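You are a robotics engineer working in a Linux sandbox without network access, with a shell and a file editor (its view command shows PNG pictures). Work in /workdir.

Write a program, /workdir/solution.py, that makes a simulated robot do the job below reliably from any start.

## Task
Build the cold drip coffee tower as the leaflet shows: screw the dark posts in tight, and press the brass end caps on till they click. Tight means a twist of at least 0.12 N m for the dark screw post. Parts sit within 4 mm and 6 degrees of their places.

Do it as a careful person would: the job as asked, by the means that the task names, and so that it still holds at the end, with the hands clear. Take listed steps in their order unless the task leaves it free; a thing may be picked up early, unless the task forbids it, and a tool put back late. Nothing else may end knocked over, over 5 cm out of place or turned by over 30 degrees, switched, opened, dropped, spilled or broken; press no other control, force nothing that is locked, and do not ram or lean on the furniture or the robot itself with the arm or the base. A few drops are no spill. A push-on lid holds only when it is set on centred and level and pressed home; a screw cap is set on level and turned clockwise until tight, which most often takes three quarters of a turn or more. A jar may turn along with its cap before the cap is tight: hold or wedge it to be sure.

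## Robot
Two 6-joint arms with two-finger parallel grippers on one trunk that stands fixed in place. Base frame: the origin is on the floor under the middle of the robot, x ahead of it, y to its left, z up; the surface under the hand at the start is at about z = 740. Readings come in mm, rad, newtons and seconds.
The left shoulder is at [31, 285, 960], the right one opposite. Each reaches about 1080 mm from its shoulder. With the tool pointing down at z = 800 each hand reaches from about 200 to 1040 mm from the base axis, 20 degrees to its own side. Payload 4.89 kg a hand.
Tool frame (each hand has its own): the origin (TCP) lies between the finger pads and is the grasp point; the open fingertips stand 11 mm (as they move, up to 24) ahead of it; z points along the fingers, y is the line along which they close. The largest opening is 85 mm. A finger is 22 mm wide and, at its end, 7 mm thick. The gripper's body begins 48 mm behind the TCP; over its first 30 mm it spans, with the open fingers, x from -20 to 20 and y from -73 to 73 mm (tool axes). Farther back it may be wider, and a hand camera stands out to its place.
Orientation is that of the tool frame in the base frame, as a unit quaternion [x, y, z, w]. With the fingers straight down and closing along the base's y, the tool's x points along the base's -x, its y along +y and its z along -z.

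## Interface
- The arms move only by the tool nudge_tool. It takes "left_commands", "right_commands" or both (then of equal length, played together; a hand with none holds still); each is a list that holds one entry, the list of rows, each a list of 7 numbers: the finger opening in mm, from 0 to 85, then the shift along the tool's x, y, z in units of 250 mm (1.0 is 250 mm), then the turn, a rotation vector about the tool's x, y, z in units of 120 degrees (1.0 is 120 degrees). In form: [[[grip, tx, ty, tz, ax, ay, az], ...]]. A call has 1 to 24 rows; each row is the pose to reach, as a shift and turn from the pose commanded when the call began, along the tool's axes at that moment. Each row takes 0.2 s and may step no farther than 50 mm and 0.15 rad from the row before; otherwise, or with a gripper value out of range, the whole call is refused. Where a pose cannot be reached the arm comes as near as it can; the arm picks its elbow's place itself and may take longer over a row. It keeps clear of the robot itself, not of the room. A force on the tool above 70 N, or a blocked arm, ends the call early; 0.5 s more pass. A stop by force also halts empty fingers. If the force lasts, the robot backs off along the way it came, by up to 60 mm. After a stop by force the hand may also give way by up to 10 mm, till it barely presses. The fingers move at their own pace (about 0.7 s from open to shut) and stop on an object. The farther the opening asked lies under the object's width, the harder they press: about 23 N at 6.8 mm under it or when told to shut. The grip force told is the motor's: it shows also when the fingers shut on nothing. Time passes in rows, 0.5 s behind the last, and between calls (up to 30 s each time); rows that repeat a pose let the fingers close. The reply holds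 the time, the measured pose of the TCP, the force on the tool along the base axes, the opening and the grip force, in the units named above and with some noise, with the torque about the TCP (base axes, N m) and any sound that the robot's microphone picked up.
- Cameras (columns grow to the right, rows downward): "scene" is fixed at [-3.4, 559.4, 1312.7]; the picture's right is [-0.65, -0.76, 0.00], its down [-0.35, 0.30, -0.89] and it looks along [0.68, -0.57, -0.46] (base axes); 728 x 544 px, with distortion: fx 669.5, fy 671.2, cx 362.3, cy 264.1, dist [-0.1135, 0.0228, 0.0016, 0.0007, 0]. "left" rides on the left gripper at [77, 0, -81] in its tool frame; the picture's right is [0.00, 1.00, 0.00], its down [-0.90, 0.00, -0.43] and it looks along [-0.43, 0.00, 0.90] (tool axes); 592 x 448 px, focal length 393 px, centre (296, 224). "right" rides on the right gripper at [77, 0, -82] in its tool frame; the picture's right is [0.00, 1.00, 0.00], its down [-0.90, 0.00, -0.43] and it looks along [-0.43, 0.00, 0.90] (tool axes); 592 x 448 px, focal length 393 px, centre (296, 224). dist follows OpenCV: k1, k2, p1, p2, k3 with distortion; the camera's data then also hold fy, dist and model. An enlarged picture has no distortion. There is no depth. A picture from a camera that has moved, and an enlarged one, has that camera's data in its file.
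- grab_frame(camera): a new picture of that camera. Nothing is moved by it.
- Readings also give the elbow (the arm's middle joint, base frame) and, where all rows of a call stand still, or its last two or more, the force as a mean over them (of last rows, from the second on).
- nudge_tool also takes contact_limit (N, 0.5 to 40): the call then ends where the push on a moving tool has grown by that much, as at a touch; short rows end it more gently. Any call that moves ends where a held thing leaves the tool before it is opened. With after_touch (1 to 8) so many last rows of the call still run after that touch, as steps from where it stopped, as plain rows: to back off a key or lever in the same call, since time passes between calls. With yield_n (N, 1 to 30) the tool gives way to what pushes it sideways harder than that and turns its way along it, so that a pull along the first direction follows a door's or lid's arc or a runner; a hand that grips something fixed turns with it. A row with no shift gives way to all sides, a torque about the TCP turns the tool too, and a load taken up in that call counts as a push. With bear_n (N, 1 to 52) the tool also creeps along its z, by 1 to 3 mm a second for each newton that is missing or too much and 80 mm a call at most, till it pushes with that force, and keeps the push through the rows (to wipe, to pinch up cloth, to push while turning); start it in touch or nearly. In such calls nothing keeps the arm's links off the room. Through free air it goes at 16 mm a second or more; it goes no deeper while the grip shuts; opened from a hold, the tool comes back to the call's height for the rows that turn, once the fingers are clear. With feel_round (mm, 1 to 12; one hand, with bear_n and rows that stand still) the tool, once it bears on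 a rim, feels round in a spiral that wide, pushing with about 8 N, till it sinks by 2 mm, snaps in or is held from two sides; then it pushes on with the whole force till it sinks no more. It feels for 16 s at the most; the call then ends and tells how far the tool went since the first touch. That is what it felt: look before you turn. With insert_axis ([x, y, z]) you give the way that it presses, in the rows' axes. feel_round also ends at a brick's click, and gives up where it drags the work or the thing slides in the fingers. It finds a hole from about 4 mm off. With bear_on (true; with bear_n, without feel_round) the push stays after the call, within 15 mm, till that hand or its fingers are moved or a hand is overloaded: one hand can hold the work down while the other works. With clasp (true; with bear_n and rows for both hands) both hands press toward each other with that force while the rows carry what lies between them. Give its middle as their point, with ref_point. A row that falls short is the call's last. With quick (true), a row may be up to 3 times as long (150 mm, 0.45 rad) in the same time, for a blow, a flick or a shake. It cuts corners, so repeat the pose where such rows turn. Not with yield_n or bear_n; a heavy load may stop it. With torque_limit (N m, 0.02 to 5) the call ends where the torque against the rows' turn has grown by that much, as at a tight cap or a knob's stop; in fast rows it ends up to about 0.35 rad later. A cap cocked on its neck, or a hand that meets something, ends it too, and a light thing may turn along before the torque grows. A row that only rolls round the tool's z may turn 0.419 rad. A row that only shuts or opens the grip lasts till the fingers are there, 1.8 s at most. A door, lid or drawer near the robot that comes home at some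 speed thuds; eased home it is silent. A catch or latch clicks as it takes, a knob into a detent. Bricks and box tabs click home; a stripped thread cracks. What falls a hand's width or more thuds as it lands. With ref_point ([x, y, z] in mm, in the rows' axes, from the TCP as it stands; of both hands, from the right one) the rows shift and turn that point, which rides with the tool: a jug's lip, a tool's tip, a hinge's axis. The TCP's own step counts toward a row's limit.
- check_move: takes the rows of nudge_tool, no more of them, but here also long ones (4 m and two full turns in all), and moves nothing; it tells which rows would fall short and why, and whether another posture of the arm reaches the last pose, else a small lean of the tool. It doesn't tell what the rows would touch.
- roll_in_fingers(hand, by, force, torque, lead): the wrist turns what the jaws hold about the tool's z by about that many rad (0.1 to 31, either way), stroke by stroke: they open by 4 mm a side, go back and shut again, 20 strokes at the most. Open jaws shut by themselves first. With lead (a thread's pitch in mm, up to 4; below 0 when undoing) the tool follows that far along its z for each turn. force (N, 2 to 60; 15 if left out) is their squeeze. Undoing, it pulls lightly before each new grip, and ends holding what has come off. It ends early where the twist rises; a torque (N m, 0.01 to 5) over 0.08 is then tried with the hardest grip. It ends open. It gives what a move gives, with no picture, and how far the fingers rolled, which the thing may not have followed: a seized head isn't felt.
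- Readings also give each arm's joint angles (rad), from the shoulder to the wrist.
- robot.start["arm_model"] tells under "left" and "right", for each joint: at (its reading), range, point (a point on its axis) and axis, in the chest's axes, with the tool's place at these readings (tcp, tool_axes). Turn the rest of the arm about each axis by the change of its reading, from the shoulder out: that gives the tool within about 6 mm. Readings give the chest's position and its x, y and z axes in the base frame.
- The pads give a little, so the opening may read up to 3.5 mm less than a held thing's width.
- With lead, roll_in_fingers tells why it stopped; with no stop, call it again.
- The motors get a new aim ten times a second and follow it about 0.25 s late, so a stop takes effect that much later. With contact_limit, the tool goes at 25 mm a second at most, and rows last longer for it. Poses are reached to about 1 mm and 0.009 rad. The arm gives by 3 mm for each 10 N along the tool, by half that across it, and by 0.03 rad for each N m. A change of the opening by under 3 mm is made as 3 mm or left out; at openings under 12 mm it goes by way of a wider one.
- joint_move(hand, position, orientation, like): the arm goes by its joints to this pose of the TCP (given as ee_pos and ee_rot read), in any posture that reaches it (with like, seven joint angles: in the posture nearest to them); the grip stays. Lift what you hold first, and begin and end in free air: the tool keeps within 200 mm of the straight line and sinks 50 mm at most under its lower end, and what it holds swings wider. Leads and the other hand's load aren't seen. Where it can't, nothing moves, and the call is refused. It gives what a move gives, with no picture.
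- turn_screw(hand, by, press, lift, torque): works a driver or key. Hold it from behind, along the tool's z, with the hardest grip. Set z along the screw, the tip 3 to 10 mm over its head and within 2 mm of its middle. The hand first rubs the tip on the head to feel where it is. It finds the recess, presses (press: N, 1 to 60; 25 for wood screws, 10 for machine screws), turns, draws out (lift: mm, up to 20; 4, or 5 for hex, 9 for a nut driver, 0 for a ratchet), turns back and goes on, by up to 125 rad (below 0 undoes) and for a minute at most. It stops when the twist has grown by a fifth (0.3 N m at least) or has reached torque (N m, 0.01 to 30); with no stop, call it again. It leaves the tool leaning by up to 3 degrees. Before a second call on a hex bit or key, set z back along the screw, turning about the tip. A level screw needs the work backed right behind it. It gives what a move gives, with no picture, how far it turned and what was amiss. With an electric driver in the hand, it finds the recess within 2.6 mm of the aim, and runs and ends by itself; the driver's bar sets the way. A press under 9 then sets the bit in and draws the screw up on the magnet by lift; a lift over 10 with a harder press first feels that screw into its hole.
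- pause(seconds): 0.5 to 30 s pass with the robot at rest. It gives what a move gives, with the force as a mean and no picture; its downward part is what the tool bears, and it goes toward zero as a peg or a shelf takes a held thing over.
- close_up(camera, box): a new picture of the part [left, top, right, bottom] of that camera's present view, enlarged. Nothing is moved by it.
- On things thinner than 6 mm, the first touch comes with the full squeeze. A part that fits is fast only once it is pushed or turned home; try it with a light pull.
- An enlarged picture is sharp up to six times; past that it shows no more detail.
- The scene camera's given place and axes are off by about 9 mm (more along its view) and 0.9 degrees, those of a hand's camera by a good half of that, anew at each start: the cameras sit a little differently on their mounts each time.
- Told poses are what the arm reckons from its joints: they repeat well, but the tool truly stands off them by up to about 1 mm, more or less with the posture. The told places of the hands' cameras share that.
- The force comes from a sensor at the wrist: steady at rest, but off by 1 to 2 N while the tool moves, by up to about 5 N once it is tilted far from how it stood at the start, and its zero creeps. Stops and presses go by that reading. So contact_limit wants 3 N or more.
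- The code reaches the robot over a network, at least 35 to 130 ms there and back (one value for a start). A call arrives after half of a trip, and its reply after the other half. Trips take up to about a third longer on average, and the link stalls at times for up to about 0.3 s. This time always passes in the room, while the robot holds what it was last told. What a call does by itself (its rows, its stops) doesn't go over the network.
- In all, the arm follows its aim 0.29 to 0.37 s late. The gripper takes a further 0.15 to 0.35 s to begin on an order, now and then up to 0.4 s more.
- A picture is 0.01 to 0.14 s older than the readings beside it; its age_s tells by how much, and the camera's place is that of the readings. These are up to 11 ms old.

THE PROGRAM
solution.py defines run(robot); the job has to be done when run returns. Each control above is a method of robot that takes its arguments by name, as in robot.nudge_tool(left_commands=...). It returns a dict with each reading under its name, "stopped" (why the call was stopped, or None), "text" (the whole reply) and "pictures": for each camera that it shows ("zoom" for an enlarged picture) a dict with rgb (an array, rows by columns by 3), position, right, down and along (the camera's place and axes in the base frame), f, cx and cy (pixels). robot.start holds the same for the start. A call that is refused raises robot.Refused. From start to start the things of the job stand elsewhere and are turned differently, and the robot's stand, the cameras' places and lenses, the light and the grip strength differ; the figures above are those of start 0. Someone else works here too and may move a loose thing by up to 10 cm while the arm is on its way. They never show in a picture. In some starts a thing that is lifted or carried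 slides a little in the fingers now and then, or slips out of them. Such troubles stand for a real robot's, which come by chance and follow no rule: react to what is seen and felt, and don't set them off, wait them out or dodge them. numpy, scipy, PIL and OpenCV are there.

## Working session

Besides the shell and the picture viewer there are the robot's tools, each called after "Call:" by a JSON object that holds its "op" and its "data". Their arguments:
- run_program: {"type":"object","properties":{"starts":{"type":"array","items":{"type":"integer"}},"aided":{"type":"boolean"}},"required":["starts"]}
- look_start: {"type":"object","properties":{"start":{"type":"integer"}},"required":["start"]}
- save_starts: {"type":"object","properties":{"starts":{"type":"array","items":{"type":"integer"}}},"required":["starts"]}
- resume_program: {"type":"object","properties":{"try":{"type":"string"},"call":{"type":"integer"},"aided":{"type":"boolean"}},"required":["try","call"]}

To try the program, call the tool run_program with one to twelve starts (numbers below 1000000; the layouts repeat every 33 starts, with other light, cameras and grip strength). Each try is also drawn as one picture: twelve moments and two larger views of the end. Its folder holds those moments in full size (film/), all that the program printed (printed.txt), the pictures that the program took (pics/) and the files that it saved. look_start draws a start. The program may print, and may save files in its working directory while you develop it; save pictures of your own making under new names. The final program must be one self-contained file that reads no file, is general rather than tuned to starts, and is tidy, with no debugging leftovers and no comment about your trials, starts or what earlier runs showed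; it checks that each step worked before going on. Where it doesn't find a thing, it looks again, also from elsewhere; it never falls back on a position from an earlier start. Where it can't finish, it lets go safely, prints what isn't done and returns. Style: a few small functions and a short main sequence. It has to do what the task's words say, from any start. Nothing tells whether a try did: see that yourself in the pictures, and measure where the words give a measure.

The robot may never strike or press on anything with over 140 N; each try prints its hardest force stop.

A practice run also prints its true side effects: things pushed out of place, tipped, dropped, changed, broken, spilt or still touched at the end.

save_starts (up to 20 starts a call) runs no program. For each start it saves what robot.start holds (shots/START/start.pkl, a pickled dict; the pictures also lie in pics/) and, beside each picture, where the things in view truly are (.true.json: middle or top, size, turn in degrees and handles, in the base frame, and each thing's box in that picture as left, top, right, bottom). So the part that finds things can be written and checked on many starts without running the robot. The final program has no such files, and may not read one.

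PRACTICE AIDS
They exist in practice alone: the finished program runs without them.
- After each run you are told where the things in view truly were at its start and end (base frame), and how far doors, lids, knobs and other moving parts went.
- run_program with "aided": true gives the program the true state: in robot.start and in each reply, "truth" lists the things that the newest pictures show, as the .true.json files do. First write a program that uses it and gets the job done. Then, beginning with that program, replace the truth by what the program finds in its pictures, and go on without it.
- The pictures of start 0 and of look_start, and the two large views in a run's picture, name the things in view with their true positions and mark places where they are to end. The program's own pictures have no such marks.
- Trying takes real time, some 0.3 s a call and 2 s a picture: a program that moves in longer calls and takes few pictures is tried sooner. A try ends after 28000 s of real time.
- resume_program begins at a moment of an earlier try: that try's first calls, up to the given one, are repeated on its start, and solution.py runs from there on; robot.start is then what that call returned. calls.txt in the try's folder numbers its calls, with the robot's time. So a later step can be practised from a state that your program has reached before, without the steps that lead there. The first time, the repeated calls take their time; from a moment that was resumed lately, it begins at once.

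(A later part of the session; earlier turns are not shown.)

```bash
cd /workdir; cat dev/p7_task.py
```

```text
# ---------------------------------------------------------------- looking round

def sweep(room, again=False):
    """Pictures of the whole table, each hand taking its own side; again, they are taken from other places."""
    rows = [(x, y) for x, ys in ((550, (330, 550, 110)), (760, (110, 330, 550)), (970, (550, 330, 110))) for y in ys]
    views = []
    for hand in sorted(room.hands, key=lambda h: abs(h.pose[1, 3])):
        make_way(room, hand)
        hand.set_grip(85)
        for k, (x, y) in enumerate(rows):
            point = np.array([x - 60 * again, hand.side * (y - 110 * again), TABLE])
            views += look(room, hand, point, 470, 35 * DEG * ((k + again) % 3 - 1))
    return views


def lacking(room, kinds):
    return [kind for k, kind in enumerate(kinds) if kinds[:k].count(kind) >= len(room.of_kind(kind))]


def seek(room, views, kinds, **standards):
    """Finds in these pictures the things that are not known yet."""
    for kind in lacking(room, kinds):
        hints = [room.goal(seat) for seat in room.empty_seats() if seat.kind is kind and room.of_kind(BASE)]
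        thing = find(kind, views, room.table, room.things, hints[:1], **standards)
        room.things += [thing] if thing else []


def search(room, views, kinds):
    """Seeks them, with more pictures from other places if these don't show them all."""
    seek(room, views, kinds)
    if lacking(room, kinds):
        views += sweep(room, again=True)
        seek(room, views, kinds)


def close_looks(room, thing):
    """Pictures of the thing from near and from three sides and, if it lies, a slanting one of its end."""
    hand = max(room.hands, key=lambda h: h.side * thing.middle[1])
    make_way(room, hand)
    hand.set_grip(85)
    sides = [(yaw * DEG, -10 * DEG) for yaw in (-75, 0, 75)]
    if abs(thing.pose[2, 2]) < 0.5:
        sides.append((wrap(np.arctan2(*thing.pose[1::-1, 2]), np.pi), 30 * DEG))
    return [view for side in sorted(sides) for view in look(room, hand, thing.middle, 190 + thing.kind.size, *side)]


def examine(room, views, parts):
    """Adds close pictures of these parts to the views, and finds anew how they lie."""
    for part in parts:
        views += close_looks(room, part)
    room.things = room.others(*parts)
    seek(room, views, KIT, least=FAIR, enough=CERTAIN)


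def search_closely(room, views):
    """Searches for what is lacking, and makes sure from near of each part that it finds or suspects."""
    known, visited = list(room.things), []
    search(room, views, KIT)
    for _ in range(4):
        found = list(room.things)
        seek(room, views, KIT, least=SEEN)
        unsure = [t for t in room.others(*known) if t.kind in PARTS and all(norm(t.middle - place) > 40 for place in visited)]
        room.things = [t for t in room.things if t in found or t in unsure]
        if not unsure:
            return
        visited += [t.middle for t in unsure]
        examine(room, views, unsure)


def taken_by(hand, views):
    return [view for view in views if view.hand is hand]


def first_survey(room):
    """Learns the cameras' colours and mounts, the table's extent and where everything is."""
    views = sweep(room)
    for hand in room.hands:
        hand.table_tint = table_tint(taken_by(hand, views))
    room.table = table_top(views)
    room.things = rough_boards(views, room.table)
    for hand in 2 * room.hands:
        calibrate(hand, taken_by(hand, views), room.things, [])
    search(room, views, BOARDS)
    if lacking(room, BOARDS):
        raise Trouble('the base and the plates are not all in sight')
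    room.table = table_top(views)
    search(room, views, KIT)
    room.things += [Thing(BATTEN, plate.pose @ side @ pose((-50, 0, -14))) for plate in room.of_kind(PLATE) for side in SPINS[::12]]
    room.floor = TABLE
    for hand in room.hands[::-1]:
        make_way(room, hand)
        plate = max(room.of_kind(PLATE), key=lambda t: hand.side * t.middle[1])
        for yaw in (-110, -40, 40, 110):
            views += look(room, hand, plate.middle, 240, yaw * DEG)
        calibrate(hand, taken_by(hand, views), room.of_kind(BASE, PLATE), room.things)
    recheck(room, views)
    search_closely(room, views)


def recheck(room, views):
    """Refits everything to the pictures, and forgets what is no longer where it was."""
    tower = room.tower()
    if tower and follow(tower, facing(tower[0], views), room.things, sliding(12, 10 * DEG)) < SEEN:
        room.things.remove(tower[0])
        base = find(BASE, views, room.table, room.others(*tower), [])
        room.things += [base] if base else []
        for seat in room.seats:
            if base and seat.part in tower:
                seat.part.pose = room.goal(seat)
    for thing in room.others(*room.of_kind(BATTEN, BASE)):
        near = facing(thing, views)
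        if thing in tower:
            gone = thing.kind.colours[0] != 'glass' and match([thing], near, room.things) < SEEN / 2
        else:
            gone = not follow([thing], near, room.things, leeway(thing, 8)) > (FOUND + SURE) / 2
        if gone or thing.doubted:
            room.things.remove(thing)
    room.measured_by = None


def survey(room):
    """Looks at the whole table and the top of the tower again."""
    views = sweep(room)
    for base in room.of_kind(BASE):
        top = max(thing.middle[2] for thing in room.tower()) + 40
        views += close_looks(room, Thing(PLATE, upright(*base.middle[:2], top)))
    recheck(room, views)
    search_closely(room, views)


def measure_tower(room, hand, views, screens, reach):
    """Fits the tower to pictures of this hand; gives the match."""
    tower = room.tower()
    plain = [thing for thing in tower if thing.kind in (BASE, PLATE, DARK_POST, PALE_POST)]
    before = tower[0].pose
    score = follow(plain, views, screens, sliding(reach, reach / 2 * DEG))
    for thing in tower:
        if thing not in plain:
            thing.pose = tower[0].pose @ inv(before) @ thing.pose
    room.measured_by = hand if score > SEEN else room.measured_by
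    return score


def inspect_tower(room, hand):
    make_way(room, hand)
    top = max(thing.pose[2, 3] for thing in room.tower() if thing.kind in (BASE, PLATE))
    views = look(room, hand, np.r_[room.tower()[0].middle[:2], top + 10], 340)
    if measure_tower(room, hand, views, room.things, 8) < SEEN:
        raise Trouble('the tower is not where it was')


def seams_shown(post, view):
    """How sharply brass begins and ends in the picture just where it does on the post."""
    near, total = unit(apply(inv(post.pose), view.pose[:3, 3]) * [1, 1, 0]), 0.0
    for sign, z, radii in SEAMS.get(post.kind, ()):
        below, above, *bounds = view.pixels(apply(post.pose, UP * z + [-UP, UP, *np.outer(radii, near)]))
        way = unit(above - below)
        at = max(bounds, key=lambda pixel: pixel @ way)
        patch = np.arange(1, 11)[:, None, None] * way + np.outer([-3, 0, 3], way[::-1] * [1, -1])
        brass = [sample(view.colour(('brass',)), at + side * patch).mean() for side in (1, -1)]
        total += sign * (brass[0] - brass[1]) if view.shows(at, 10) else 0.4
    return total


def slide_of(hand, view):
    """The part in the fingers as it has slid along itself since it was gripped, and how far that is."""
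    first, held = hand.first_sight
    gripped = Thing(hand.load.kind, first.tool @ held)
    before, pinch = edges_in([gripped], [first], []), UP * pinch_height(inv(held), hand.width)

    def slipped(slide, swing, tool=view.tool):
        return Thing(gripped.kind, tool @ held @ pose(pinch, (0, swing, 0)) @ pose(-pinch - UP * slide))

    def likeness(slip):
        part, motion = slipped(*slip), slipped(*slip, first.tool).pose @ inv(gripped.pose)
        as_before = [e.telling((e.pattern(first, e.points) * e.pattern(view, apply(motion, e.points))).mean(1), gripped)
                     for e in before]
        as_shaped = [e.telling(e.pattern(view, e.points)[:, 6:11].max(1), part) for e in edges_in([part], [view], [])]
        return sum(as_before) + 0.15 * sum(as_shaped) + 0.02 * seams_shown(part, view) - 2e-5 * abs(slip[0]) - 0.02 * abs(slip[1])

    swung = product(np.arange(12, 36, 0.5), np.arange(-16, 17) * DEG) if gripped.kind in SEAMS else ()
    swung = sorted(swung, key=lambda slip: -seams_shown(slipped(*slip), view))[:80]
    slip = max([*product(np.arange(-4, 36, 0.5), [0]), *swung], key=likeness)
    return slipped(*slip), slip[0]


def sits_as_thought(hand, view):
    """Whether the edges of the part in the fingers look as they did when it was gripped, but for its slide."""
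    first, held = hand.first_sight
    e = Edges(Thing(hand.load.kind, first.tool @ held), first, [])
    slide = first.tool @ hand.load.pose @ inv(first.tool @ held)
    then, now = e.pattern(first, e.points), e.pattern(view, apply(slide, e.points))
    return (then * now).sum() > 0.45 * (then * then).sum()


def swing_of(part, view):
    """The part as it has swung or shifted between the pads, if the picture clearly shows that, and by what angle."""
    x, y, z = view.tool[:3, :3].T
    pivot, none = apply(view.tool, UP * 10), np.zeros(3)
    freedom = np.array([[*10 * x, *none], [*10 * z, *none], [*none, *4 * DEG * y], [*y, *none]])
    guesses = [copy(part) for _ in range(23)]
    for guess, angle in zip(guesses, np.linspace(-66, 66, 23) * DEG):
        displace([guess], pivot, np.r_[none, angle * y])
        fit([guess], [view], [], freedom, pivot)
    unmoved = copy(part)
    refine([unmoved], [view], [], freedom / [[10], [10], [4], [1]], pivot)
    best = max(guesses, key=lambda guess: np.nan_to_num(match([guess], [view], [])))
    best = best if match([best], [view], []) > max(0.35, match([unmoved], [view], [])) + 0.15 else part
    return best, norm(turn_of(best.pose @ inv(part.pose)))


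def inspect_load(hand, view):
    """Sees how the part sits in the fingers now; gives it as it stands in the room."""
    part, hand.slide = slide_of(hand, view)
    part, swing = swing_of(part, view) if hand.levered else (part, 0)
    hand.load = Thing(part.kind, inv(view.tool) @ part.pose)
    if swing > 12 * DEG:
        raise Trouble(f'the {part.kind.name} has swung round in the fingers')
    return part


# ---------------------------------------------------------------- handling

PITCH, THREAD, TIGHT = 1.25, 8.0, 0.2     # the dark posts' thread: mm a turn, length, and N m to reach
OPEN_ON_POST = 33.0                       # the opening between two strokes
PLAY = 1.3                                # how far off the middle of a mouth a part still goes in freely
SIDESTEPS = [(0, 0), (0, 0), (2, 0), (-2, 0), (0, 2), (0, -2), (4, 0), (-4, 0), *product((2.5, -2.5), repeat=2), (6, 0), (-6, 0)]


def reach_for(room, plan):
    """Brings the open fingers round the part, having seen from near that it is there."""
    hand, thing, expected = plan.hand, plan.thing, plan.thing.pose
    room.tried.append(plan)
    thing.doubted = True
    make_way(room, hand)
    hand.set_grip(plan.hold.opening)
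    if route(room, hand, backed(plan.pick)) is None:
        park(room, hand)
    travel(room, hand, backed(plan.pick), feel=50)
    if not follow([thing], [hand.picture()], room.things, leeway(thing, 7)) > (FAIR if len(room.tried) < 4 else SEEN):
        raise Trouble(f'the {thing.kind.name} is not where it was')
    aim = thing.pose @ inv(expected) @ plan.pick
    hand.move(backed(aim, 45), 1.0, step=5, contact_limit=12)
    hand.glide(aim, 4, contact_limit=8)
    if norm(hand.pose[:3, 3] - aim[:3, 3]) > 4:
        raise Trouble(f'the fingers met something on their way to the {thing.kind.name}')


def close_on(hand, hold):
    """Shuts the fingers on the part, a little deeper if they miss it; gives the part's pose in the tool's frame."""
    for deeper in (0, 3):
        if deeper:
            hand.set_grip(hold.opening)
            hand.glide(backed(hand.pose, -deeper), 1.5, contact_limit=6)
        hand.set_grip(hold.width - SQUEEZE * (1 + hand.levered))
        if hand.squeeze >= 1 and abs(hand.width - hold.width) < 5:
            return inv(backed(hold.tool, -deeper))
        if hand.squeeze >= 1:
            break
    raise Trouble('the fingers did not close on the part')


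def pick_up(room, plan):
    hand, thing = plan.hand, plan.thing
    reach_for(room, plan)
    hand.levered = lever_of(thing, plan.hold) > 8
    held = close_on(hand, plan.hold)
    room.things.remove(thing)
    hand.load, hand.came_from = Thing(thing.kind, held), raised(hand.pose, plan.lift)
    hand.first_sight = hand.picture(), held
    hand.move(hand.came_from, step=6)


def aim_at(hand, goal):
    """The pose of the tool, turned as little as may be, that puts the part in the fingers at the goal."""
    part = hand.pose @ hand.load.pose
    spin = yaw_of(inv(goal) @ part)
    spin -= wrap(spin, np.pi) if hand.load.kind is PLATE else 0
    return goal @ upright(0, 0, 0, spin) @ inv(hand.load.pose)


def lower(hand, aim):
    """Goes down till the part bears on something; gives how far above the aim that is."""
    for _ in range(2):
        if hand.pose[2, 3] < aim[2, 3] + 8 or not hand.glide(raised(aim, 5), 3, contact_limit=6):
            if not hand.glide(raised(aim, -10), 1.2, contact_limit=5):
                return -np.inf
        if hand.pose[2, 3] < aim[2, 3] + 2:
            break
    return hand.pose[2, 3] - aim[2, 3]


def release(room, hand):
    """Opens the fingers and backs away."""
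    if hand.load:
        room.things.append(Thing(hand.load.kind, hand.pose @ hand.load.pose))
        room.things[-1].doubted, hand.load = True, None
    hand.set_grip(min(hand.width + SPARE, 85))
    hand.glide(backed(hand.pose), 8, contact_limit=15)


def put_down(room, hand, above):
    """Takes the part to that pose, sets it down on what is beneath and lets go."""
    travel(room, hand, above)
    hand.glide(raised(above, TABLE - above[2, 3]), 3, contact_limit=5)
    release(room, hand)


def twist_taken(hand, foot, slack):
    """Turns on in small steps till the twist seems to be there; opens, and gives how much of it that took away."""
    for _ in range(12):
        if hand.twist - slack > TIGHT:
            break
        hand.play([pose(foot) @ upright(0, 0, 0, -0.04) @ pose(-foot) @ hand.pose])
    twist = hand.twist
    hand.set_grip(OPEN_ON_POST)
    return twist - hand.twist


def screw_tight(hand, foot, stroke):
    """Turns the post that stands between the fingers clockwise, stroke by stroke, till it is tight."""
    start, turned, slack = hand.pose, 0.0, hand.twist

    def at(angle):
        sunk = min(PITCH * (turned + angle) / (2 * np.pi), THREAD)
        return pose(foot - UP * sunk) @ upright(0, 0, 0, -angle) @ pose(-foot) @ start

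    def reached():
        return wrap(yaw_of(start) - yaw_of(hand.pose) - stroke / 2) + stroke / 2

    angles = np.linspace(0, stroke, int(stroke / 0.13) + 2)[1:]
    while turned < 1.5 * 2 * np.pi * THREAD / PITCH:
        hand.grip = 0.0
        stopped = hand.play([hand.pose] + [at(a) for a in angles], torque_limit=TIGHT)
        if abs(hand.width - 22) > 3:
            raise Trouble('the post is no longer between the fingers')
        if stopped:
            hand.play([moved(hand.pose, (at(reached()) - hand.pose)[:3, 3] * [1, 1, 0])])
            if twist_taken(hand, foot, slack) > 0.85 * TIGHT:
                return
        hand.set_grip(OPEN_ON_POST)
        angle, start = reached(), raised(start, -max(hand.slide, 0) * (turned == 0))
        hand.play([raised(at(a), -PITCH * (angle - a) / (2 * np.pi)) for a in np.linspace(angle, 0, len(angles) + 2)[1:]])
        turned, slack = turned + angle, hand.twist
    raise Trouble('the post does not get tight')


def press_home(hand):
    """Presses the cap down till it clicks; tells whether it did."""
    hand.set_grip(0)
    for force in (14, 24):
        if 'snap' not in hand.heard and 'click' not in hand.heard:
            hand.glide(raised(hand.pose, -14), 0.8, contact_limit=force)
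    return 'snap' in hand.heard or 'click' in hand.heard


def seat_goal(room, seat, view, load):
    """Where the part belongs: at its place over the base, as nearly as the mouth of the part below it allows."""
    goal = room.goal(seat)
    for below in room.of_kind(CARRIERS.get(seat.kind)):
        seen = copy(below)
        follow([seen], [view], room.others(below) + [load], sliding(2.5))
        off_centre = (seen.middle - goal[:3, 3]) * [1, 1, 0]
        goal = moved(goal, unit(off_centre) * max(norm(off_centre) - PLAY, 0))
    return goal


def fit_in(room, plan, seat):
    """Lowers the held part into its seat; where it catches, tries again a little to the side."""
    hand, start, heights = plan.hand, THREAD * (seat.kind is DARK_POST), []
    travel(room, hand, raised(plan.place, plan.drop))
    for ahead, aside in SIDESTEPS:
        view = hand.picture()
        load = inspect_load(hand, view)
        if seat.kind is PLATE and len(room.tried) < 4 and not sits_as_thought(hand, view):
            raise Trouble('the plate has shifted in the fingers')
        if seat.kind is not PLATE and measure_tower(room, hand, [view], room.things + [load], 4) < SEEN:
            raise Trouble('the tower is not where it was')
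        goal = seat_goal(room, seat, view, load)
        closing = hand.pose[:3, 1] * [1, 1, 0]
        aim = aim_at(hand, moved(goal, ahead * np.cross(UP, closing) + aside * closing + start * UP))
        hand.move(raised(aim, plan.drop - start), 0.6, step=6)
        hand.heard = ''
        heights.append(lower(hand, aim))
        if -10 < heights[-1] < 4.5 and (seat.kind is not CAP or press_home(hand)):
            return goal
        hand.move(raised(aim, plan.drop - start), step=6)
        hand.levered = hand.levered or seat.kind in (LID, SCREEN)
        if heights.count(-np.inf) == 3:
            for below in room.of_kind(CARRIERS.get(seat.kind)):
                below.doubted = True
            break
    raise Trouble(f'the {seat.kind.name} does not go into its place')


def stands_proud(post, views, screens):
    """Whether the pictures show the post higher up than that."""
    home = post.pose[2, 3]
    return follow([post], views, screens, sliding(0, rise=THREAD + 1)) > FOUND and post.pose[2, 3] > home + 3.5


def confirm(room, hand, seat, part):
    """Sees that the part is in its seat, from above too if the first picture leaves a doubt, and notes it there."""
    views = [hand.picture()]
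    measure_tower(room, hand, views, room.things, 5)
    seated = Thing(seat.kind, room.goal(seat))
    if seat.kind is DARK_POST and stands_proud(copy(seated), views, room.others(part)):
        part.doubted = True
        raise Trouble('the post is not screwed home')
    if not follow([part], views, room.things, sliding(4)) > 0.55:
        part.pose = seated.pose
        views += look(room, hand, part.middle, 190 + part.kind.size)
        follow([part], views, room.things, sliding(4))
    astray = norm(part.middle - seated.middle) > 4
    part.doubted = not match([seated if astray else part], views, room.others(part)) > FAIR
    if part.doubted:
        raise Trouble(f'the {seat.kind.name} is not seen in its place')
    seat.part, room.tried = part, []
    if astray or seat.kind in (DARK_POST, PALE_POST, CAP):
        part.pose = seated.pose


def install(room, plan, seat):
    """Brings one part to its seat, makes it fast and sees that it is there."""
    hand = plan.hand
    if room.measured_by is not hand:
        inspect_tower(room, hand)
    goal = room.goal(seat)
    if seat.kind is DARK_POST and norm(plan.thing.middle - apply(goal, DARK_POST.middle)) < THREAD + 2:
        reach_for(room, plan._replace(pick=moved(plan.place, plan.thing.pose[:3, 3] - goal[:3, 3])))
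        part, hand.slide = plan.thing, 0.0
    else:
        pick_up(room, plan)
        goal = fit_in(room, plan, seat)
        part, hand.load = Thing(seat.kind, hand.pose @ hand.load.pose), None
        room.things.append(part)
    if seat.kind is DARK_POST:
        screw_tight(hand, part.pose[:3, 3], plan.stroke)
    release(room, hand)
    part.pose = goal
    confirm(room, hand, seat, part)


def stopovers(room, thing):
    """Poses in which the part may be set down for a while: on its holder or upright first, then less and less so."""
    kind, things = thing.kind, room.others(thing)
    yield from (T for T in perches(kind, room.others(*room.tower()))
                if all(norm(t.middle - apply(T, kind.middle)) > 40 for t in things if t.kind in PARTS))
    if kind is PLATE:
        return
    spots = np.array([(x, y, TABLE + 45) for x in np.arange(room.table[:, 0].min() + 70, 850, 30) for y in range(-480, 481, 30)])
    room_at = np.min([t.gap(spots) for t in things] + [norm(spots - room.tower()[0].middle) - 130], 0)
    merit, best = np.minimum(room_at, 110) - 0.06 * norm(spots - [620, 0, TABLE]), []
    for spot in spots[np.argsort(-merit)]:
        best += [spot] if len(best) < 4 and all(norm(spot - other) > 120 for other in best) else []
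    tilts = [0] * (kind is not DARK_POST) + [30, 60] * (kind in (SCREEN, LID)) + kind.tilts[1:3]
    for tilt, (x, y, _) in product((tilt for tilt in tilts if tilt < 140), best):
        for yaw in (180, 120, 240, 60, 300, 0) if tilt else (0,):
            yield resting(kind, x, y, TABLE, tilt * DEG, yaw * DEG)


def way_aside(room, thing, goal=None, away_from=None):
    """A plan and a pose that put the part out of the way and, given a goal, make a better start for it; or None."""
    options, later, at_least = grips(room, thing), room.having(room.others(thing)), None
    for spot in stopovers(room, thing):
        plan = (away_from is None or norm((spot - away_from.pose)[:2, 3]) > 300) and best_plan(room, options, spot)
        if plan and (goal is None or tilt_of(spot) < tilt_of(thing.pose) - 0.7
                     or easiest(later, grips(later, Thing(thing.kind, spot)), goal, thing.kind is DARK_POST)):
            return plan, spot
        at_least = at_least or plan and (plan, spot)
    return at_least


def set_aside(room, thing, goal=None, away_from=None):
    """Moves the part to such a pose; tells whether there was one."""
    plan, spot = way_aside(room, thing, goal, away_from) or (None, None)
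    if plan:
        pick_up(room, plan)
        travel(room, plan.hand, raised(plan.place, plan.drop))
        inspect_load(plan.hand, plan.hand.picture())
        aim = aim_at(plan.hand, spot)
        plan.hand.move(raised(aim, plan.drop), 1.0, step=6)
        lower(plan.hand, aim)
        release(room, plan.hand)
        examine(room, [], room.things[-1:])
    return bool(plan)


def clear_around(room, thing, way_out):
    """Moves away a loose part without which there would be such a way out for this one; tells whether there was one."""
    near = [t for t in room.others(thing, *room.tower()) if t.kind in PARTS and norm((t.pose - thing.pose)[:2, 3]) < 280]
    near.sort(key=lambda t: t.gap(thing.middle) - t.middle[2])
    for count in range(1, len(near) + 1):
        if way_out(room.having(room.others(*near[:count])), thing):
            return any(set_aside(room, t, away_from=thing) for t in near[:count][::-1])
    return False


def drag_clear(room, thing):
    """Draws the part along with the shut fingertips to where it is easier to take; tells whether there was a way."""
    drag = best_drag(room, thing)
    if drag:
        hand, thing.doubted = drag.hand, True
        make_way(room, hand)
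        hand.set_grip(0)
        travel(room, hand, backed(drag.tool), feel=50)
        if not hand.glide(drag.tool, 4, contact_limit=5):
            hand.glide(raised(drag.tool, -15), 1.5, contact_limit=4)
        hand.glide(moved(hand.pose, drag.shift), 3.5, bear_n=4)
        hand.glide(raised(hand.pose, 40), 6, contact_limit=15)
        park(room, hand)
        examine(room, [], [thing])
    return bool(drag)


def off_base(room, thing):
    """How far beside the base the thing is; 0 or less if it is on or over it."""
    return BASE.gap(apply(inv(room.tower()[0].pose), thing.middle) * [1, 1, 0])


def in_the_way(room, thing):
    """Whether a loose part lies on the tower, or so near that it could not be taken once the tower has grown."""
    empty = room.empty_seats()
    turn = next((k for k, seat in enumerate(empty) if seat.kind is thing.kind), 0)
    if turn == 0 or off_base(room, thing) > 150:
        return False
    grown = [Thing(seat.kind, room.goal(seat)) for seat in empty[:turn]]
    later = room.having(room.things + grown)
    return off_base(room, thing) <= 0 or not (thing.kind is PALE_POST or best_plan(later, grips(later, thing), room.goal(empty[turn])))


def make_room(room):
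    for thing in room.others(*room.tower()):
        if thing.kind in PARTS and in_the_way(room, thing):
            set_aside(room, thing)


def free_up(room, parts, goal):
    """One move that makes one of these parts easier to bring to the goal; tells whether there was one."""
    moves = [(set_aside, goal), (clear_around, way_aside), (drag_clear,), (clear_around, best_drag)]
    return any(move(room, part, *more) for move, *more in moves for part in parts)


def advance(room, seat):
    """One move towards filling the seat: puts a part in, or lays one where it is easier to take."""
    goal = room.goal(seat)
    loose = [t for t in room.others(*room.tower()) if t.kind is seat.kind]
    if not loose:
        raise Trouble(f'no {seat.kind.name} is to be found')
    loose = [t for t in loose if norm((t.pose - goal)[:2, 3]) < 25] or [t for t in loose if off_base(room, t) <= 0] or loose
    plan = best_plan(room, grips(room, *loose), goal, seat.kind is DARK_POST)
    if plan:
        awkward = tilt_of(plan.thing.pose) > 1 and (seat.kind is BASKET or len(room.tried) % 4 == 3)
        if not (awkward and set_aside(room, plan.thing, goal)):
            install(room, plan, seat)
    elif not free_up(room, loose, goal):
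        raise Trouble(f'the {seat.kind.name} can not be brought to its place')


def clear_hand(room, hand):
    """Puts back what the hand still holds and draws it away."""
    if hand.load:
        hand.glide(raised(hand.pose, 40), 6)
        put_down(room, hand, hand.came_from)
    elif room.clearance(hand, hand.pose[None], hand_balls(hand.width), room.things)[0] < 20:
        release(room, hand)


def seats_on(base):
    """The leaflet's steps, one part at a time; of four like parts the farthest goes in first."""
    return [Seat(kind, (x, y, z)) for kind, places, z in STEPS
            for x, y in sorted(places, key=lambda place: -apply(base.pose, [*place, 0])[0])]


def build(room):
    """Fills the seats in their order; after any trouble it looks at the whole table again."""
    tries, upset, fresh = Counter(), False, True
    while True:
        seat = next(iter(room.empty_seats()), None)
        if seat is None or tries[seat] == 20:
            return
        tries[seat] += 1
        try:
            if upset:
                for hand in room.hands:
                    clear_hand(room, hand)
                survey(room)
                upset, fresh = False, True
            elif not room.of_kind(BASE):
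                raise Trouble('the base is not to be found')
            elif fresh:
                make_room(room)
                fresh = False
            else:
                advance(room, seat)
        except Trouble as trouble:
            print(f'Trouble: {trouble}.')
            upset = True


def withdraw(room):
    """Ends with both hands empty and away from the work, as far as that can be done."""
    for hand in sorted(room.hands, key=lambda h: h.side * h.pose[1, 3]):
        for step in (clear_hand, lambda room, hand: hand.load and put_down(room, hand, hand.pose), park):
            try:
                step(room, hand)
            except Trouble as trouble:
                print(f'Trouble: {trouble}.')


def run(robot):
    room = Room(robot)
    try:
        first_survey(room)
        room.seats = seats_on(*room.of_kind(BASE))
        build(room)
    except Trouble as trouble:
        print(f'Stopped: {trouble}.')
    finally:
        withdraw(room)
        missing = [seat.kind.name for seat in room.empty_seats()] if room.seats else ['all parts']
        print(f'Not built in: {", ".join(missing)}.' if missing else 'The tower is built.')
```

```bash
cd /workdir; cat dev/p5_arm.py dev/p6_plan.py
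```

```text
# ---------------------------------------------------------------- the arms

class Trouble(Exception):
    """A step did not go as it should."""


DOWN = pose(turn=(0, np.pi, 0))
SPARE = 13.0      # how much wider than a part the fingers open
SQUEEZE = 3.5     # how far under its width they close to carry it; twice that where its weight could swing it round


def finger_tip(width):
    """How far the fingertips stand ahead of the TCP at that opening."""
    return 11 + 57.15 * (np.sqrt(1 - (0.641 - (85 - width) / 114.3) ** 2) - 0.7675)


def hand_balls(opening, width=None):
    """Balls (x, y, z, radius) that fill the hand, the pads first, with the fingers as long as they get at width."""
    y, tip = opening / 2, finger_tip(opening if width is None else width)
    finger = [(x, y + 3.5, tip - back, 3.5) for x in (-7, 0, 7) for back in (3.5, 11, 20, 32)]
    finger += [(0, y + 7.5, tip - back, 6.5) for back in (16, 27, 38)]
    finger += [(x, b, c, 11) for x in (-8, 8) for b, c in (
        (y + 6, tip - 54), (y + 20, tip - 54), (y / 2 + 38, tip / 2 - 67), (56, -82))]
    finger += [(x, 12.7 + k * (y - 5.9), k * (tip + 33) - 79, 7) for x in (-11, 0, 11) for k in (0.35, 0.55, 0.75)]
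    body = [(0, 0, -68, 20), (0, 20, -68, 20), (0, -20, -68, 20), (0, 0, -112, 43), (0, 0, -150, 45), (0, 0, -195, 50),
            (-40, 0, -86, 18), (-40, 0, -112, 18), (84, 8, -93, 25), (84, -8, -93, 25), (55, 0, -120, 20)]
    return np.array([(a, side * b, c, r) for a, b, c, r in finger for side in (-1, 1)] + body, float)


PADS = 24


def tool_pose(q):
    """Poses from rows of x, y, z, yaw, tilt and roll; with no turn the fingers point down."""
    T = np.tile(DOWN, (len(q), 1, 1))
    T[:, :3, :3] = Rotation.from_euler('ZYX', q[:, 3:] * [1, -1, 1]).as_matrix() @ DOWN[:3, :3]
    T[:, :3, 3] = q[:, :3]
    return T


def arm_posture(side, tools):
    """For each pose of the tool: balls that fill the arm, how hard the pose is to reach, and the last joint's angle."""
    root, along = np.array([60, 420 * side, 960]), tools[:, :3, 2]
    hub = tools[:, :3, 3] - 242 * along
    away = norm(hub[:, :2] - root[:2])
    swing = np.arctan2(hub[:, 1] - root[1], hub[:, 0] - root[0]) + side * np.arcsin(134 / np.maximum(away, 135))
    out = np.c_[np.cos(swing), np.sin(swing), 0 * swing]
    across = np.cross(UP, out)
    link = unit(np.cross(along, across))
    inward = -side * across
    wrist = hub - 100 * link - 134 * inward
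    span = norm(wrist - root)
    lift = np.arcsin((wrist[:, 2] - root[2]) / span) + np.arccos(np.clip((425 ** 2 + span ** 2 - 392 ** 2) / (850 * span), -1, 1))
    elbow = root + 425 * (np.cos(lift)[:, None] * out + np.sin(lift)[:, None] * UP)
    centres = [hub, hub - 50 * link, wrist + 134 * inward, wrist + 70 * inward]
    centres += [wrist + k * (elbow - wrist) for k in np.linspace(0, 1, 7)]
    centres += [elbow + 138 * inward + k * (root - elbow) for k in (0, 0.2, 0.4, 0.6)]
    radii = np.r_[[60] * 4, np.linspace(60, 72, 7), [78] * 4]
    roll = np.arctan2(-(tools[:, :3, 1] * link).sum(1), -(tools[:, :3, 0] * link).sum(1))
    lean = abs((along * across).sum(1))
    reachable = (span < 802) & (away > 310) & (abs(roll) < 166 * DEG) & (lean < 0.85) & (along[:, 2] < -0.4)
    strain = ramp(span, 760, 802) + ramp(away, 370, 310) + ramp(abs(roll), 2.3, 2.9) / 2 + ramp(lean, 0.4, 0.85)
    return np.stack(centres, 1), radii, np.where(reachable, strain, np.inf), roll


class Hand:
    """One arm with its gripper and camera. load is the part that it holds, with its pose in the tool's frame."""

    def __init__(self, robot, name, side):
        self.robot, self.name, self.side = robot, name, side
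        self.grip, self.load, self.heard = 85.0, None, ''
        self.came_from, self.first_sight, self.slide, self.levered = None, None, 0.0, False
        self.mount_error, self.table_tint = np.eye(4), None
        self.read(robot.start)
        self.mount = inv(self.pose) @ camera_pose(robot.start['pictures'][name])

    def read(self, reply):
        keys = 'ee_pos', 'ee_rot', 'ft_force', 'wrist_torque', 'gripper_width', 'grip_force'
        place, turn, force, torque, self.width, self.squeeze = (reply[f'{self.name}_{key}'] for key in keys)
        self.pose, self.force, self.twist = pose(place, Rotation.from_quat(turn).as_rotvec()), np.array(force), torque[2]
        self.heard += str(reply.get('heard', ''))

    def picture(self):
        return View(self, self.robot.grab_frame(camera=self.name)['pictures'][self.name])

    def config(self, tool):
        """x, y, z, yaw, tilt and roll of that pose, with a yaw that the last joint reaches without unwinding."""
        angles = Rotation.from_matrix(tool[:3, :3] @ DOWN[:3, :3]).as_euler('ZYX') * [1, -1, 1]
        roll = arm_posture(self.side, tool[None])[3][0]
        angles[0] = roll + wrap(angles[0] - roll)
        return np.r_[tool[:3, 3], angles]

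    def play(self, poses, **limits):
        """One call through these poses; tells whether it was stopped."""
        rows = [[self.grip, *T[:3, 3] / 250, *turn_of(T) / (120 * DEG)] for T in inv(self.pose) @ np.array(poses)]
        try:
            reply = self.robot.nudge_tool(**{f'{self.name}_commands': [np.array(rows).tolist()]}, **limits)
        except self.robot.Refused as refusal:
            raise Trouble(f'a move was refused ({refusal})')
        self.read(reply)
        if self.load and self.squeeze < 1:
            self.load = None
            raise Trouble('the part slipped out of the fingers')
        return bool(reply['stopped'])

        if opening != self.grip:
            self.grip = float(opening)
            self.play(self.pose[None])

    def glide(self, goal, step=None, **limits):
        """Goes straight to the goal, easing in and out, by at most step a row; tells whether it was stopped on the way."""
        step, turn = step or (14 if self.load else 40), 0.08 if self.load else 0.12
        start, end = self.config(self.pose), self.config(goal)
        rows = max(norm(end[:3] - start[:3]) / step, norm(end[3:] - start[3:]) / turn)
        calls = int(rows / 21) + 1
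        count = int(rows / calls) + 3
        ease = np.cumsum([min(k + 1, count - k, 3) for k in range(count)])
        for target in np.linspace(start, end, calls + 1)[1:]:
            here = self.config(self.pose)
            if self.play(tool_pose(here + np.outer(ease / ease[-1], target - here)), **limits):
                return True
        return False

    def move(self, goal, within=3.0, **limits):
        """Glides to the goal and makes sure that it is there; where it meets something, it draws back."""
        start, force = self.pose, norm(self.force)
        for _ in range(3):
            if self.glide(goal, **limits) or norm(self.force) > force + 14:
                self.glide(moved(self.pose, 30 * unit((start - self.pose)[:3, 3])), 6)
                raise Trouble(f'the {self.name} hand met something')
            miss = inv(self.pose) @ goal
            if max(norm(miss[:3, 3]), 100 * norm(turn_of(miss))) < within:
                return
        if norm(miss[:3, 3]) > 3:
            raise Trouble(f'the {self.name} hand fell short')


# ---------------------------------------------------------------- planning

BACK_OFF = 70.0   # how far behind a grip the hand stops to look


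def backed(tool, distance=BACK_OFF):
    return tool @ pose((0, 0, -distance))


def raised(tool, height):
    return moved(tool, UP * height)


class Seat:
    """A place in the tower, and the part that has been put there."""

    def __init__(self, kind, offset):
        self.kind, self.offset, self.part = kind, pose(offset), None


class Room:
    """What is known of the table and the things on it."""

    def __init__(self, robot):
        self.hands = [Hand(robot, 'left', 1), Hand(robot, 'right', -1)]
        self.things, self.seats, self.measured_by = [], [], None
        self.tried = []               # the plans that were begun for the seat in hand
        self.table = np.array([[430, -600, TABLE], [1130, 600, TABLE]])
        self.floor = TABLE + 220      # the hands keep this high until the table has been seen

    def others(self, *things):
        return [t for t in self.things if t not in things]

    def having(self, things):
        """The room as it would be with just these things in it."""
        room = copy(self)
        room.things = things
        return room

    def of_kind(self, *kinds):
        return [t for t in self.things if t.kind in kinds]

    def tower(self):
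        return self.of_kind(BASE) + [seat.part for seat in self.seats if seat.part in self.things]

    def empty_seats(self):
        return [seat for seat in self.seats if seat.part not in self.things]

    def goal(self, seat):
        return self.of_kind(BASE)[0].pose @ seat.offset

    def gaps(self, centres, radii, things):
        """The least distance from each set of balls to the table, the walls and these things, up to 40 mm."""
        x, y, z = np.moveaxis(centres, -1, 0)
        (_, right, _), (back, left, _) = self.table.min(0), self.table.max(0)
        gaps = np.min([z - self.floor, back - x, left + 220 - y, y - right + 220], 0)
        low, high = centres.min((0, 1)) - 120, centres.max((0, 1)) + 120
        for thing in things:
            middle, size = thing.middle, thing.kind.size
            if (middle + size > low).all() and (middle - size < high).all():
                near = norm(centres - middle) < radii + size + 40
                gaps[near] = np.minimum(gaps[near], thing.gap(centres[near]))
        return np.minimum((gaps - radii).min(-1), 40)

    def clearance(self, hand, tools, balls, things):
        """For each pose of the tool: the room around the balls that ride on it and around the arm."""
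        centres = np.einsum('nij,bj->nbi', tools[:, :3, :3], balls[:, :3]) + tools[:, None, :3, 3]
        arm, radii = arm_posture(hand.side, tools)[:2]
        centres, radii = np.concatenate([centres, arm], 1), np.r_[balls[:, 3], radii]
        to_parked_arm = np.maximum(hand.side * centres[..., 1] + 360, 1110 - centres[..., 2]) - radii
        return np.minimum(self.gaps(centres, radii, things), to_parked_arm.min(-1))


def hanging(part):
    """Balls that fill the part, and the room below it that it would take up after sliding in the fingers."""
    balls = part.balls()
    return np.vstack([balls, balls - [0, 0, max(8, part.kind.height / 5), 0]])


def way_cost(room, hand, waypoints, balls):
    """The length of a way, counting tight places and those where a load could fall far many times; infinite if barred."""
    legs = [np.linspace(a, b, 2 + int(norm((b - a) * [1, 1, 1, 150, 200, 200]) / 14))[1:] for a, b in zip(waypoints, waypoints[1:])]
    tools = tool_pose(np.vstack([waypoints[0], *legs]))
    _, _, strain, roll = arm_posture(hand.side, tools)
    if np.isinf(strain[3:]).any() or abs(np.diff(roll)).max() > 1:
        return np.inf
    gaps = room.clearance(hand, tools, balls, room.things)
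    if gaps.min() < min(6, gaps[0] - 1, gaps[-1] - 1):
        return np.inf
    cost = 1 + 30 * ramp(gaps, 35, 0) ** 3
    if hand.load:
        x, _, z = (tools @ hand.load.pose)[:, :3, 3].T
        cost = cost / 2 + ((z - TABLE) / 200) ** 2 + 3 * ramp(x - room.table[:, 0].min(), 80, -20)
    return cost.sum() + 2 * len(legs)


def low_ways(start, goal):
    """Ways that cross low and climb only when they are near the goal."""
    bearing = np.arctan2(*(start - goal)[1::-1])
    for z, turn, away, late in product(start[2] + np.array([0, 30, 70, 120, 170]), (0, -0.8, 0.8), (70, 120, 180), (0, 1)):
        near = goal[:2] + away * np.array([np.cos(bearing + turn), np.sin(bearing + turn)])
        if z < goal[2] - 40:
            yield [start, np.r_[start[:2], z, start[3:]], np.r_[near, z, (start if late else goal)[3:]], np.r_[near, goal[2:]], goal]


def ways(start, goal, loaded):
    """Lists of ways from start to goal: first straight, or up, across and down; then by other stops."""
    low, top = sorted([start[2], goal[2]])
    over = [[start, np.r_[start[:2], z, start[3:]], np.r_[goal[:2], z, goal[3:]], goal]
            for z in [*top + np.array([0, 30, 60, 100, 150, 210, 280]), *np.arange(low + 60, top - 30, 70)]]
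    yield [[start, goal], *over, *(low_ways(start, goal) if loaded else ())]
    chance = np.random.default_rng(0)
    for lowest in 4 * (top, low):
        batch = []
        for _ in range(40):
            ends = [q + chance.uniform(0, 1) * np.r_[-120 * tool_pose(q[None])[0, :3, 2], 0, 0, 0] for q in (start, goal)]
            z, inward = lowest + chance.uniform(0, 300), chance.uniform(0, 200, 2)
            stops = [np.r_[q[0] - d * (q[0] > 560), q[1], z, q[3:]] for q, d in zip((start, goal), inward)]
            middle = (stops[0] + stops[1]) / 2 + chance.normal(0, [100, 100, 40, 0.3, 0.2, 0])
            batch.append([start, *(q for q in (ends[0], stops[0], middle, stops[1], ends[1]) if chance.random() < 0.6), goal])
        yield batch


def route(room, hand, goal):
    """The stops by which the hand, with what it holds, gets round everything known to the goal; or None."""
    balls = hand_balls(hand.width)
    if hand.load:
        load = hanging(Thing(hand.load.kind, hand.pose @ hand.load.pose))
        balls = np.vstack([balls, np.c_[apply(inv(hand.pose), load[:, :3]), load[:, 3]]])
    best, best_cost = None, np.inf
    for batch in ways(hand.config(hand.pose), hand.config(goal), hand.load):
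        for way in batch:
            way = [way[0]] + [b for a, b in zip(way, way[1:]) if norm(b - a) > 0.01]
            cost = way_cost(room, hand, way, balls) if len(way) > 1 else 0
            best, best_cost = (way, cost) if cost < best_cost else (best, best_cost)
        if best_cost < 170:
            break
    return best


def travel(room, hand, goal, feel=0.0):
    """Takes the hand to the goal; over the last feel mm it goes slowly and stops at a touch."""
    stops = route(room, hand, goal)
    if stops is None:
        raise Trouble(f'the {hand.name} hand has no free way')
    if feel and len(stops) > 1:
        stops[-1] = stops[-1] + (stops[-2] - stops[-1]) * min(1, feel / max(norm((stops[-2] - stops[-1])[:3]), 1))
    for stop in stops[1:]:
        hand.move(tool_pose(stop[None])[0], 5.0)
    if feel:
        hand.move(goal, 5.0, step=5, contact_limit=12)


def parking(hand):
    return upright(450, 450 * hand.side, 1150) @ DOWN


def park(room, hand):
    if norm(hand.pose[:3, 3] - parking(hand)[:3, 3]) > 10:
        travel(room, hand, parking(hand))


def make_way(room, hand):
    for other in room.hands:
        if other is not hand:
            park(room, other)


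def look(room, hand, point, distance, yaw=0.0, lean=-10 * DEG):
    """A picture of the point from about that far, with the tool at about that yaw and lean."""
    q = np.array([[0, 0, 0, yaw + a, tilt, 0, d] for a in np.arange(-60, 61, 20) * DEG
                  for tilt in np.arange(-20, 41, 10) * DEG for d in distance * np.array([0.85, 1, 1.15])])
    tools = tool_pose(q[:, :6])
    cameras = tools @ hand.mount
    tools[:, :3, 3] = point - q[:, 6:] * cameras[:, :3, 2] - cameras[:, :3, 3]
    gaps = room.clearance(hand, tools, hand_balls(hand.width), room.things)
    cost = arm_posture(hand.side, tools)[2] + abs(q[:, 3] - yaw) + 2 * abs(q[:, 4] - lean) + 3 * abs(q[:, 6] / distance - 1)
    cost = np.where(gaps > 25, cost, np.inf)
    if np.isinf(cost.min()):
        return []
    travel(room, hand, tools[cost.argmin()])
    return [hand.picture()]


Hold = namedtuple('Hold', 'tool width opening cost')
SPINS = np.array([upright(0, 0, 0, a * DEG) for a in range(0, 360, 15)])


def plate_holds():
    """One finger in the middle hole and one on the long or the short edge."""
    for (x, y, yaw), width, cost in (((0, 41, 0), 41.8, 0), ((56, 0, 90), 72, 1)):
        for flip, (tilt, depth) in product((0, 180), [(tilt, 14) for tilt in range(-24, 25, 8)] + [(-6, 2), (0, 3), (6, 2)]):
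            turn = upright(x, y, 5, (yaw + flip) * DEG) @ pose(turn=(0, -tilt * DEG, 0)) @ DOWN
            yield Hold(backed(turn, finger_tip(width) - depth), width, width + SPARE, cost + abs(tilt) / 8 + (14 - depth) / 2)


def round_holds(kind):
    """Both pads flat against one of the part's bands, at every tilt and depth that the hand has room for."""
    across, back = np.array(list(product(np.arange(-10, 11), np.arange(1.5, 36)))).T
    for (low, high), tilt, depth in product(kind.bands, range(-180, 180, 15), (2, 4.5, 7, 13, 20)):
        for z in np.linspace(low + 1, high - 1, 2 + int((high - low) / 12)):
            turn = pose(UP * z, (0, -tilt * DEG, 0)) @ DOWN
            pad = apply(turn, np.c_[across, 0 * back, depth - back])
            half = np.sqrt(np.maximum(kind.radius_at(pad[:, 2]) ** 2 - pad[:, 0] ** 2, 0))
            width, touch = 2 * half.max(), half > half.max() - 0.3
            touched, within_pad = pad[touch, 2], np.minimum(back, 11 - abs(across))[touch].max()
            if touched.min() < low or touched.max() > high or width < 2 * kind.radius_at(z) - 0.3 or within_pad < 4:
                continue
            tool, shut, wide = backed(turn, finger_tip(width) - depth), hand_balls(width)[PADS:], hand_balls(width + SPARE)
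            tests = [(tool, shut)] + [(backed(tool, d), wide) for d in (0, 15, 30)]
            if all((kind.gap(apply(T, balls[:, :3])) > balls[:, 3] + 0.5).all() for T, balls in tests):
                overlap = high - pad[abs(pad[:, 0]) < 4, 2].min()
                cost = 1.5 * ramp(np.ptp(touched), 28, 4) + 2 * ramp(overlap, 26, 4) + ramp(depth, 8, 2)
                cost += 3 * ramp(within_pad, 7.5, 4) + 2 * (low != kind.bands[0][0])
                yield Hold(tool, width, width + SPARE, cost)
                if depth == 7:
                    yield Hold(tool, width, width + SPARE / 2, cost + 4)


@lru_cache(None)
def holds(kind):
    return sorted(plate_holds() if kind is PLATE else round_holds(kind), key=lambda hold: hold.cost)


def alike(hold, other):
    return hold.tool[:3, 2] @ other.tool[:3, 2] > 0.99


def pinch_height(tool, width):
    """The height along a part at which the fingertips are, given the tool's pose in the part's frame."""
    return apply(tool, UP * finger_tip(width))[2]


def lever_of(thing, hold):
    """How far, on the level, the part's weight acts from the fingertips when it is lifted with this hold."""
    return abs(pinch_height(hold.tool, hold.width) - thing.kind.middle[2]) * np.sin(tilt_of(thing.pose))


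def aims(kind, where, hold):
    """The poses of the tool that have this hold on the part at that pose."""
    return where @ SPINS[::12 if kind is PLATE else 1] @ hold.tool


def awkwardness(hand, tools):
    return arm_posture(hand.side, tools)[2] + 3 * (1 + tools[:, 2, 2]) + 4 * abs(tools[:, 2, 1])


def rise_of(room, kind, where, things):
    """How far the part has to be raised from that pose to be well clear."""
    balls, heights = hanging(Thing(kind, where)), np.arange(35, 136, 10)
    gaps = room.gaps(balls[:, :3] + heights[:, None, None] * UP, balls[:, 3], things)
    return heights[np.argmax(gaps >= min(15, gaps.max() - 1))]


def aim_costs(room, hand, tools, hold, rise, things):
    """How awkward each of these poses is for gripping or letting go; infinite where it can't be done."""
    stages = [tools, backed(tools, 20), backed(tools, 45), backed(tools), raised(tools, rise / 2), raised(tools, rise)]
    cost = np.max([awkwardness(hand, T) for T in stages[::3] + stages[-1:]], 0)
    able = np.isfinite(cost)
    if able.any():
        balls, poses = hand_balls(hold.opening, hold.width), np.concatenate([T[able] for T in stages])
        tips, rest = (room.clearance(hand, poses, b, things).reshape(6, -1).min(0) for b in np.split(balls, [PADS]))
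        cost[able] += np.where((tips > 1.5) & (rest > 3), 2 * ramp(tips, 5, 1) + 4 * ramp(rest, 18, 2) ** 2, np.inf)
    return cost


def stroke_costs(costs):
    """For turning clockwise from each aim through those before it: the cost, and the angle that is free."""
    worst = np.maximum.accumulate([np.roll(costs, k) for k in range(11)], 0)[3:]
    angles = np.arange(3, 11) * 15 * DEG
    totals = worst + 3 / angles[:, None]
    return totals.min(0), angles[totals.argmin(0)]


class Grip:
    """One hold of one hand on a part as it lies; picks are the poses of the tool that have it."""

    def __init__(self, room, thing, lift, hand, hold):
        self.room, self.thing, self.lift, self.hand, self.hold = room, thing, lift, hand, hold
        self.picks = aims(thing.kind, thing.pose, hold)
        failures = sum((plan.hand is hand) * (1 + alike(plan.hold, hold)) for plan in room.tried[1:])
        self.cost = hold.cost + lever_of(thing, hold) / 10 + 0.7 * failures
        self.least = self.cost + awkwardness(hand, self.picks).min()

    @cached_property
    def costs(self):
        things = self.room.others(self.thing)
        return self.cost + aim_costs(self.room, self.hand, self.picks, self.hold, self.lift, things)


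Plan = namedtuple('Plan', 'cost hand thing hold pick lift place drop stroke')


def grips(room, *parts):
    """All ways to take one of the parts, those that promise most first."""
    lifts = [rise_of(room, part.kind, part.pose, room.others(part)) for part in parts]
    options = [Grip(room, part, lift, hand, hold)
               for part, lift in zip(parts, lifts) for hand, hold in product(room.hands, holds(part.kind))]
    return sorted((grip for grip in options if grip.least < np.inf), key=lambda grip: grip.least)


def easiest(room, options, goal, screwed):
    """The easiest pair of a grip and a pose for letting go at the goal, or None."""
    best, drop = Plan(np.inf, *[None] * 8), None
    for grip in options:
        hand, hold, kind, things = grip.hand, grip.hold, grip.thing.kind, room.others(grip.thing)
        places = aims(kind, goal, hold)
        least = awkwardness(hand, places).min() + 1.1 * screwed
        if grip.least + least >= best.cost or grip.costs.min() + least >= best.cost:
            continue
        drop = drop or rise_of(room, kind, goal, things)
        to_place, strokes = aim_costs(room, hand, places, hold, drop, things), np.zeros(len(places))
        if screwed:
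            to_place, strokes = stroke_costs(to_place)
        rolls = [arm_posture(hand.side, T)[3] for T in (grip.picks, places)]
        costs = grip.costs[:, None] + to_place + 0.1 * (abs(rolls[0][:, None] - rolls[1]) + abs(rolls[0][:, None]))
        i, j = np.unravel_index(costs.argmin(), costs.shape)
        if costs[i, j] < best.cost:
            best = Plan(costs[i, j], hand, grip.thing, hold, grip.picks[i], grip.lift, places[j], drop, strokes[j])
    return best if best.hand else None


def has_ways(room, plan):
    """Whether the hand finds its way to the part, with the part to the goal, and from there back."""
    home, others = parking(plan.hand), room.having(room.others(plan.thing))
    coming, laden, leaving = (copy(plan.hand) for _ in range(3))
    coming.width, coming.pose = plan.hold.opening, home
    laden.width, laden.pose, laden.load = plan.hold.width, raised(plan.pick, plan.lift), Thing(plan.thing.kind, inv(plan.hold.tool))
    leaving.width, leaving.pose = 85, backed(plan.place)
    return route(room, coming, backed(plan.pick)) and route(others, laden, raised(plan.place, plan.drop)) and route(others, leaving, home)


def best_plan(room, options, goal, screwed=False):
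    """The easiest way to bring a part to the goal by one of these grips, or None."""
    for _ in range(4):
        plan = easiest(room, options, goal, screwed)
        if plan is None or has_ways(room, plan):
            return plan
        options = [grip for grip in options if grip.hand is not plan.hand or not alike(grip.hold, plan.hold)]


SHUT = Hold(None, 0.0, 0.0, 0.0)
Drag = namedtuple('Drag', 'cost hand tool shift')


def drag_gain(room, thing, shift):
    """How much more room and how much better a reach that shift gives the part; minus infinity if it is barred."""
    balls = thing.balls()
    centres = balls[:, :3] + np.linspace(0, 1, 6)[:, None, None] * shift
    gaps = np.min([t.gap(centres) for t in room.others(thing)], 0) - balls[:, 3]
    x = centres[..., 0].mean(1)
    merit = np.minimum(gaps, 50).mean(1) - 0.5 * abs(x - np.clip(x, room.table[:, 0].min() + 100, 850))
    return merit[-1] - merit[0] if gaps.min() > min(gaps[0].min(), 0) - 2 else -np.inf


def drag_starts(thing, way):
    """Points for the shut fingertips, behind the part or on top of it, each with the length of its stroke."""
    balls, middle = thing.balls(), thing.middle
    level = apply(thing.pose, thing.kind.hull)[:, 2].min()
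    in_line = balls[abs((balls[:, :3] - middle) @ np.cross(UP, way)) < 12]
    behind = max((middle - in_line[:, :3]) @ way + in_line[:, 3], default=thing.kind.size) + 16
    yield np.r_[(middle - behind * way)[:2], level + 1], 70
    for x, y, z, radius in balls[::len(balls) // 12 + 1]:
        yield np.array([x, y, z + radius]), 20


def best_drag(room, thing):
    """The best way to draw a part that can't be gripped to a better place with the shut fingers, or None."""
    turns = tool_pose(np.array([[0, 0, 0, yaw * DEG, tilt * DEG, 0] for yaw in range(-180, 180, 30) for tilt in (0, 15, 30, 45)]))
    turns = backed(turns, finger_tip(0))
    turns[:, 2, 3] += 3 + 10 * abs(turns[:, 2, 0])
    drags = []
    for way in (upright(0, 0, 0, np.arctan2(*thing.pose[1::-1, 2])) @ SPINS[::2])[:, :3, 0]:
        gains = {length: drag_gain(room, thing, length * way) for length in (20, 70)}
        for (point, length), hand in product(drag_starts(thing, way), room.hands):
            tools, shift = moved(turns, point), length * way
            if gains[length] > 1:
                costs = aim_costs(room, hand, tools, SHUT, 40, room.things) - gains[length] / 2
                costs += aim_costs(room, hand, moved(tools, shift), SHUT, 40, room.others(thing))
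                drags.append(Drag(costs.min(), hand, tools[costs.argmin()], shift))
    return min((drag for drag in drags if drag.cost < np.inf), key=score_of, default=None)
```

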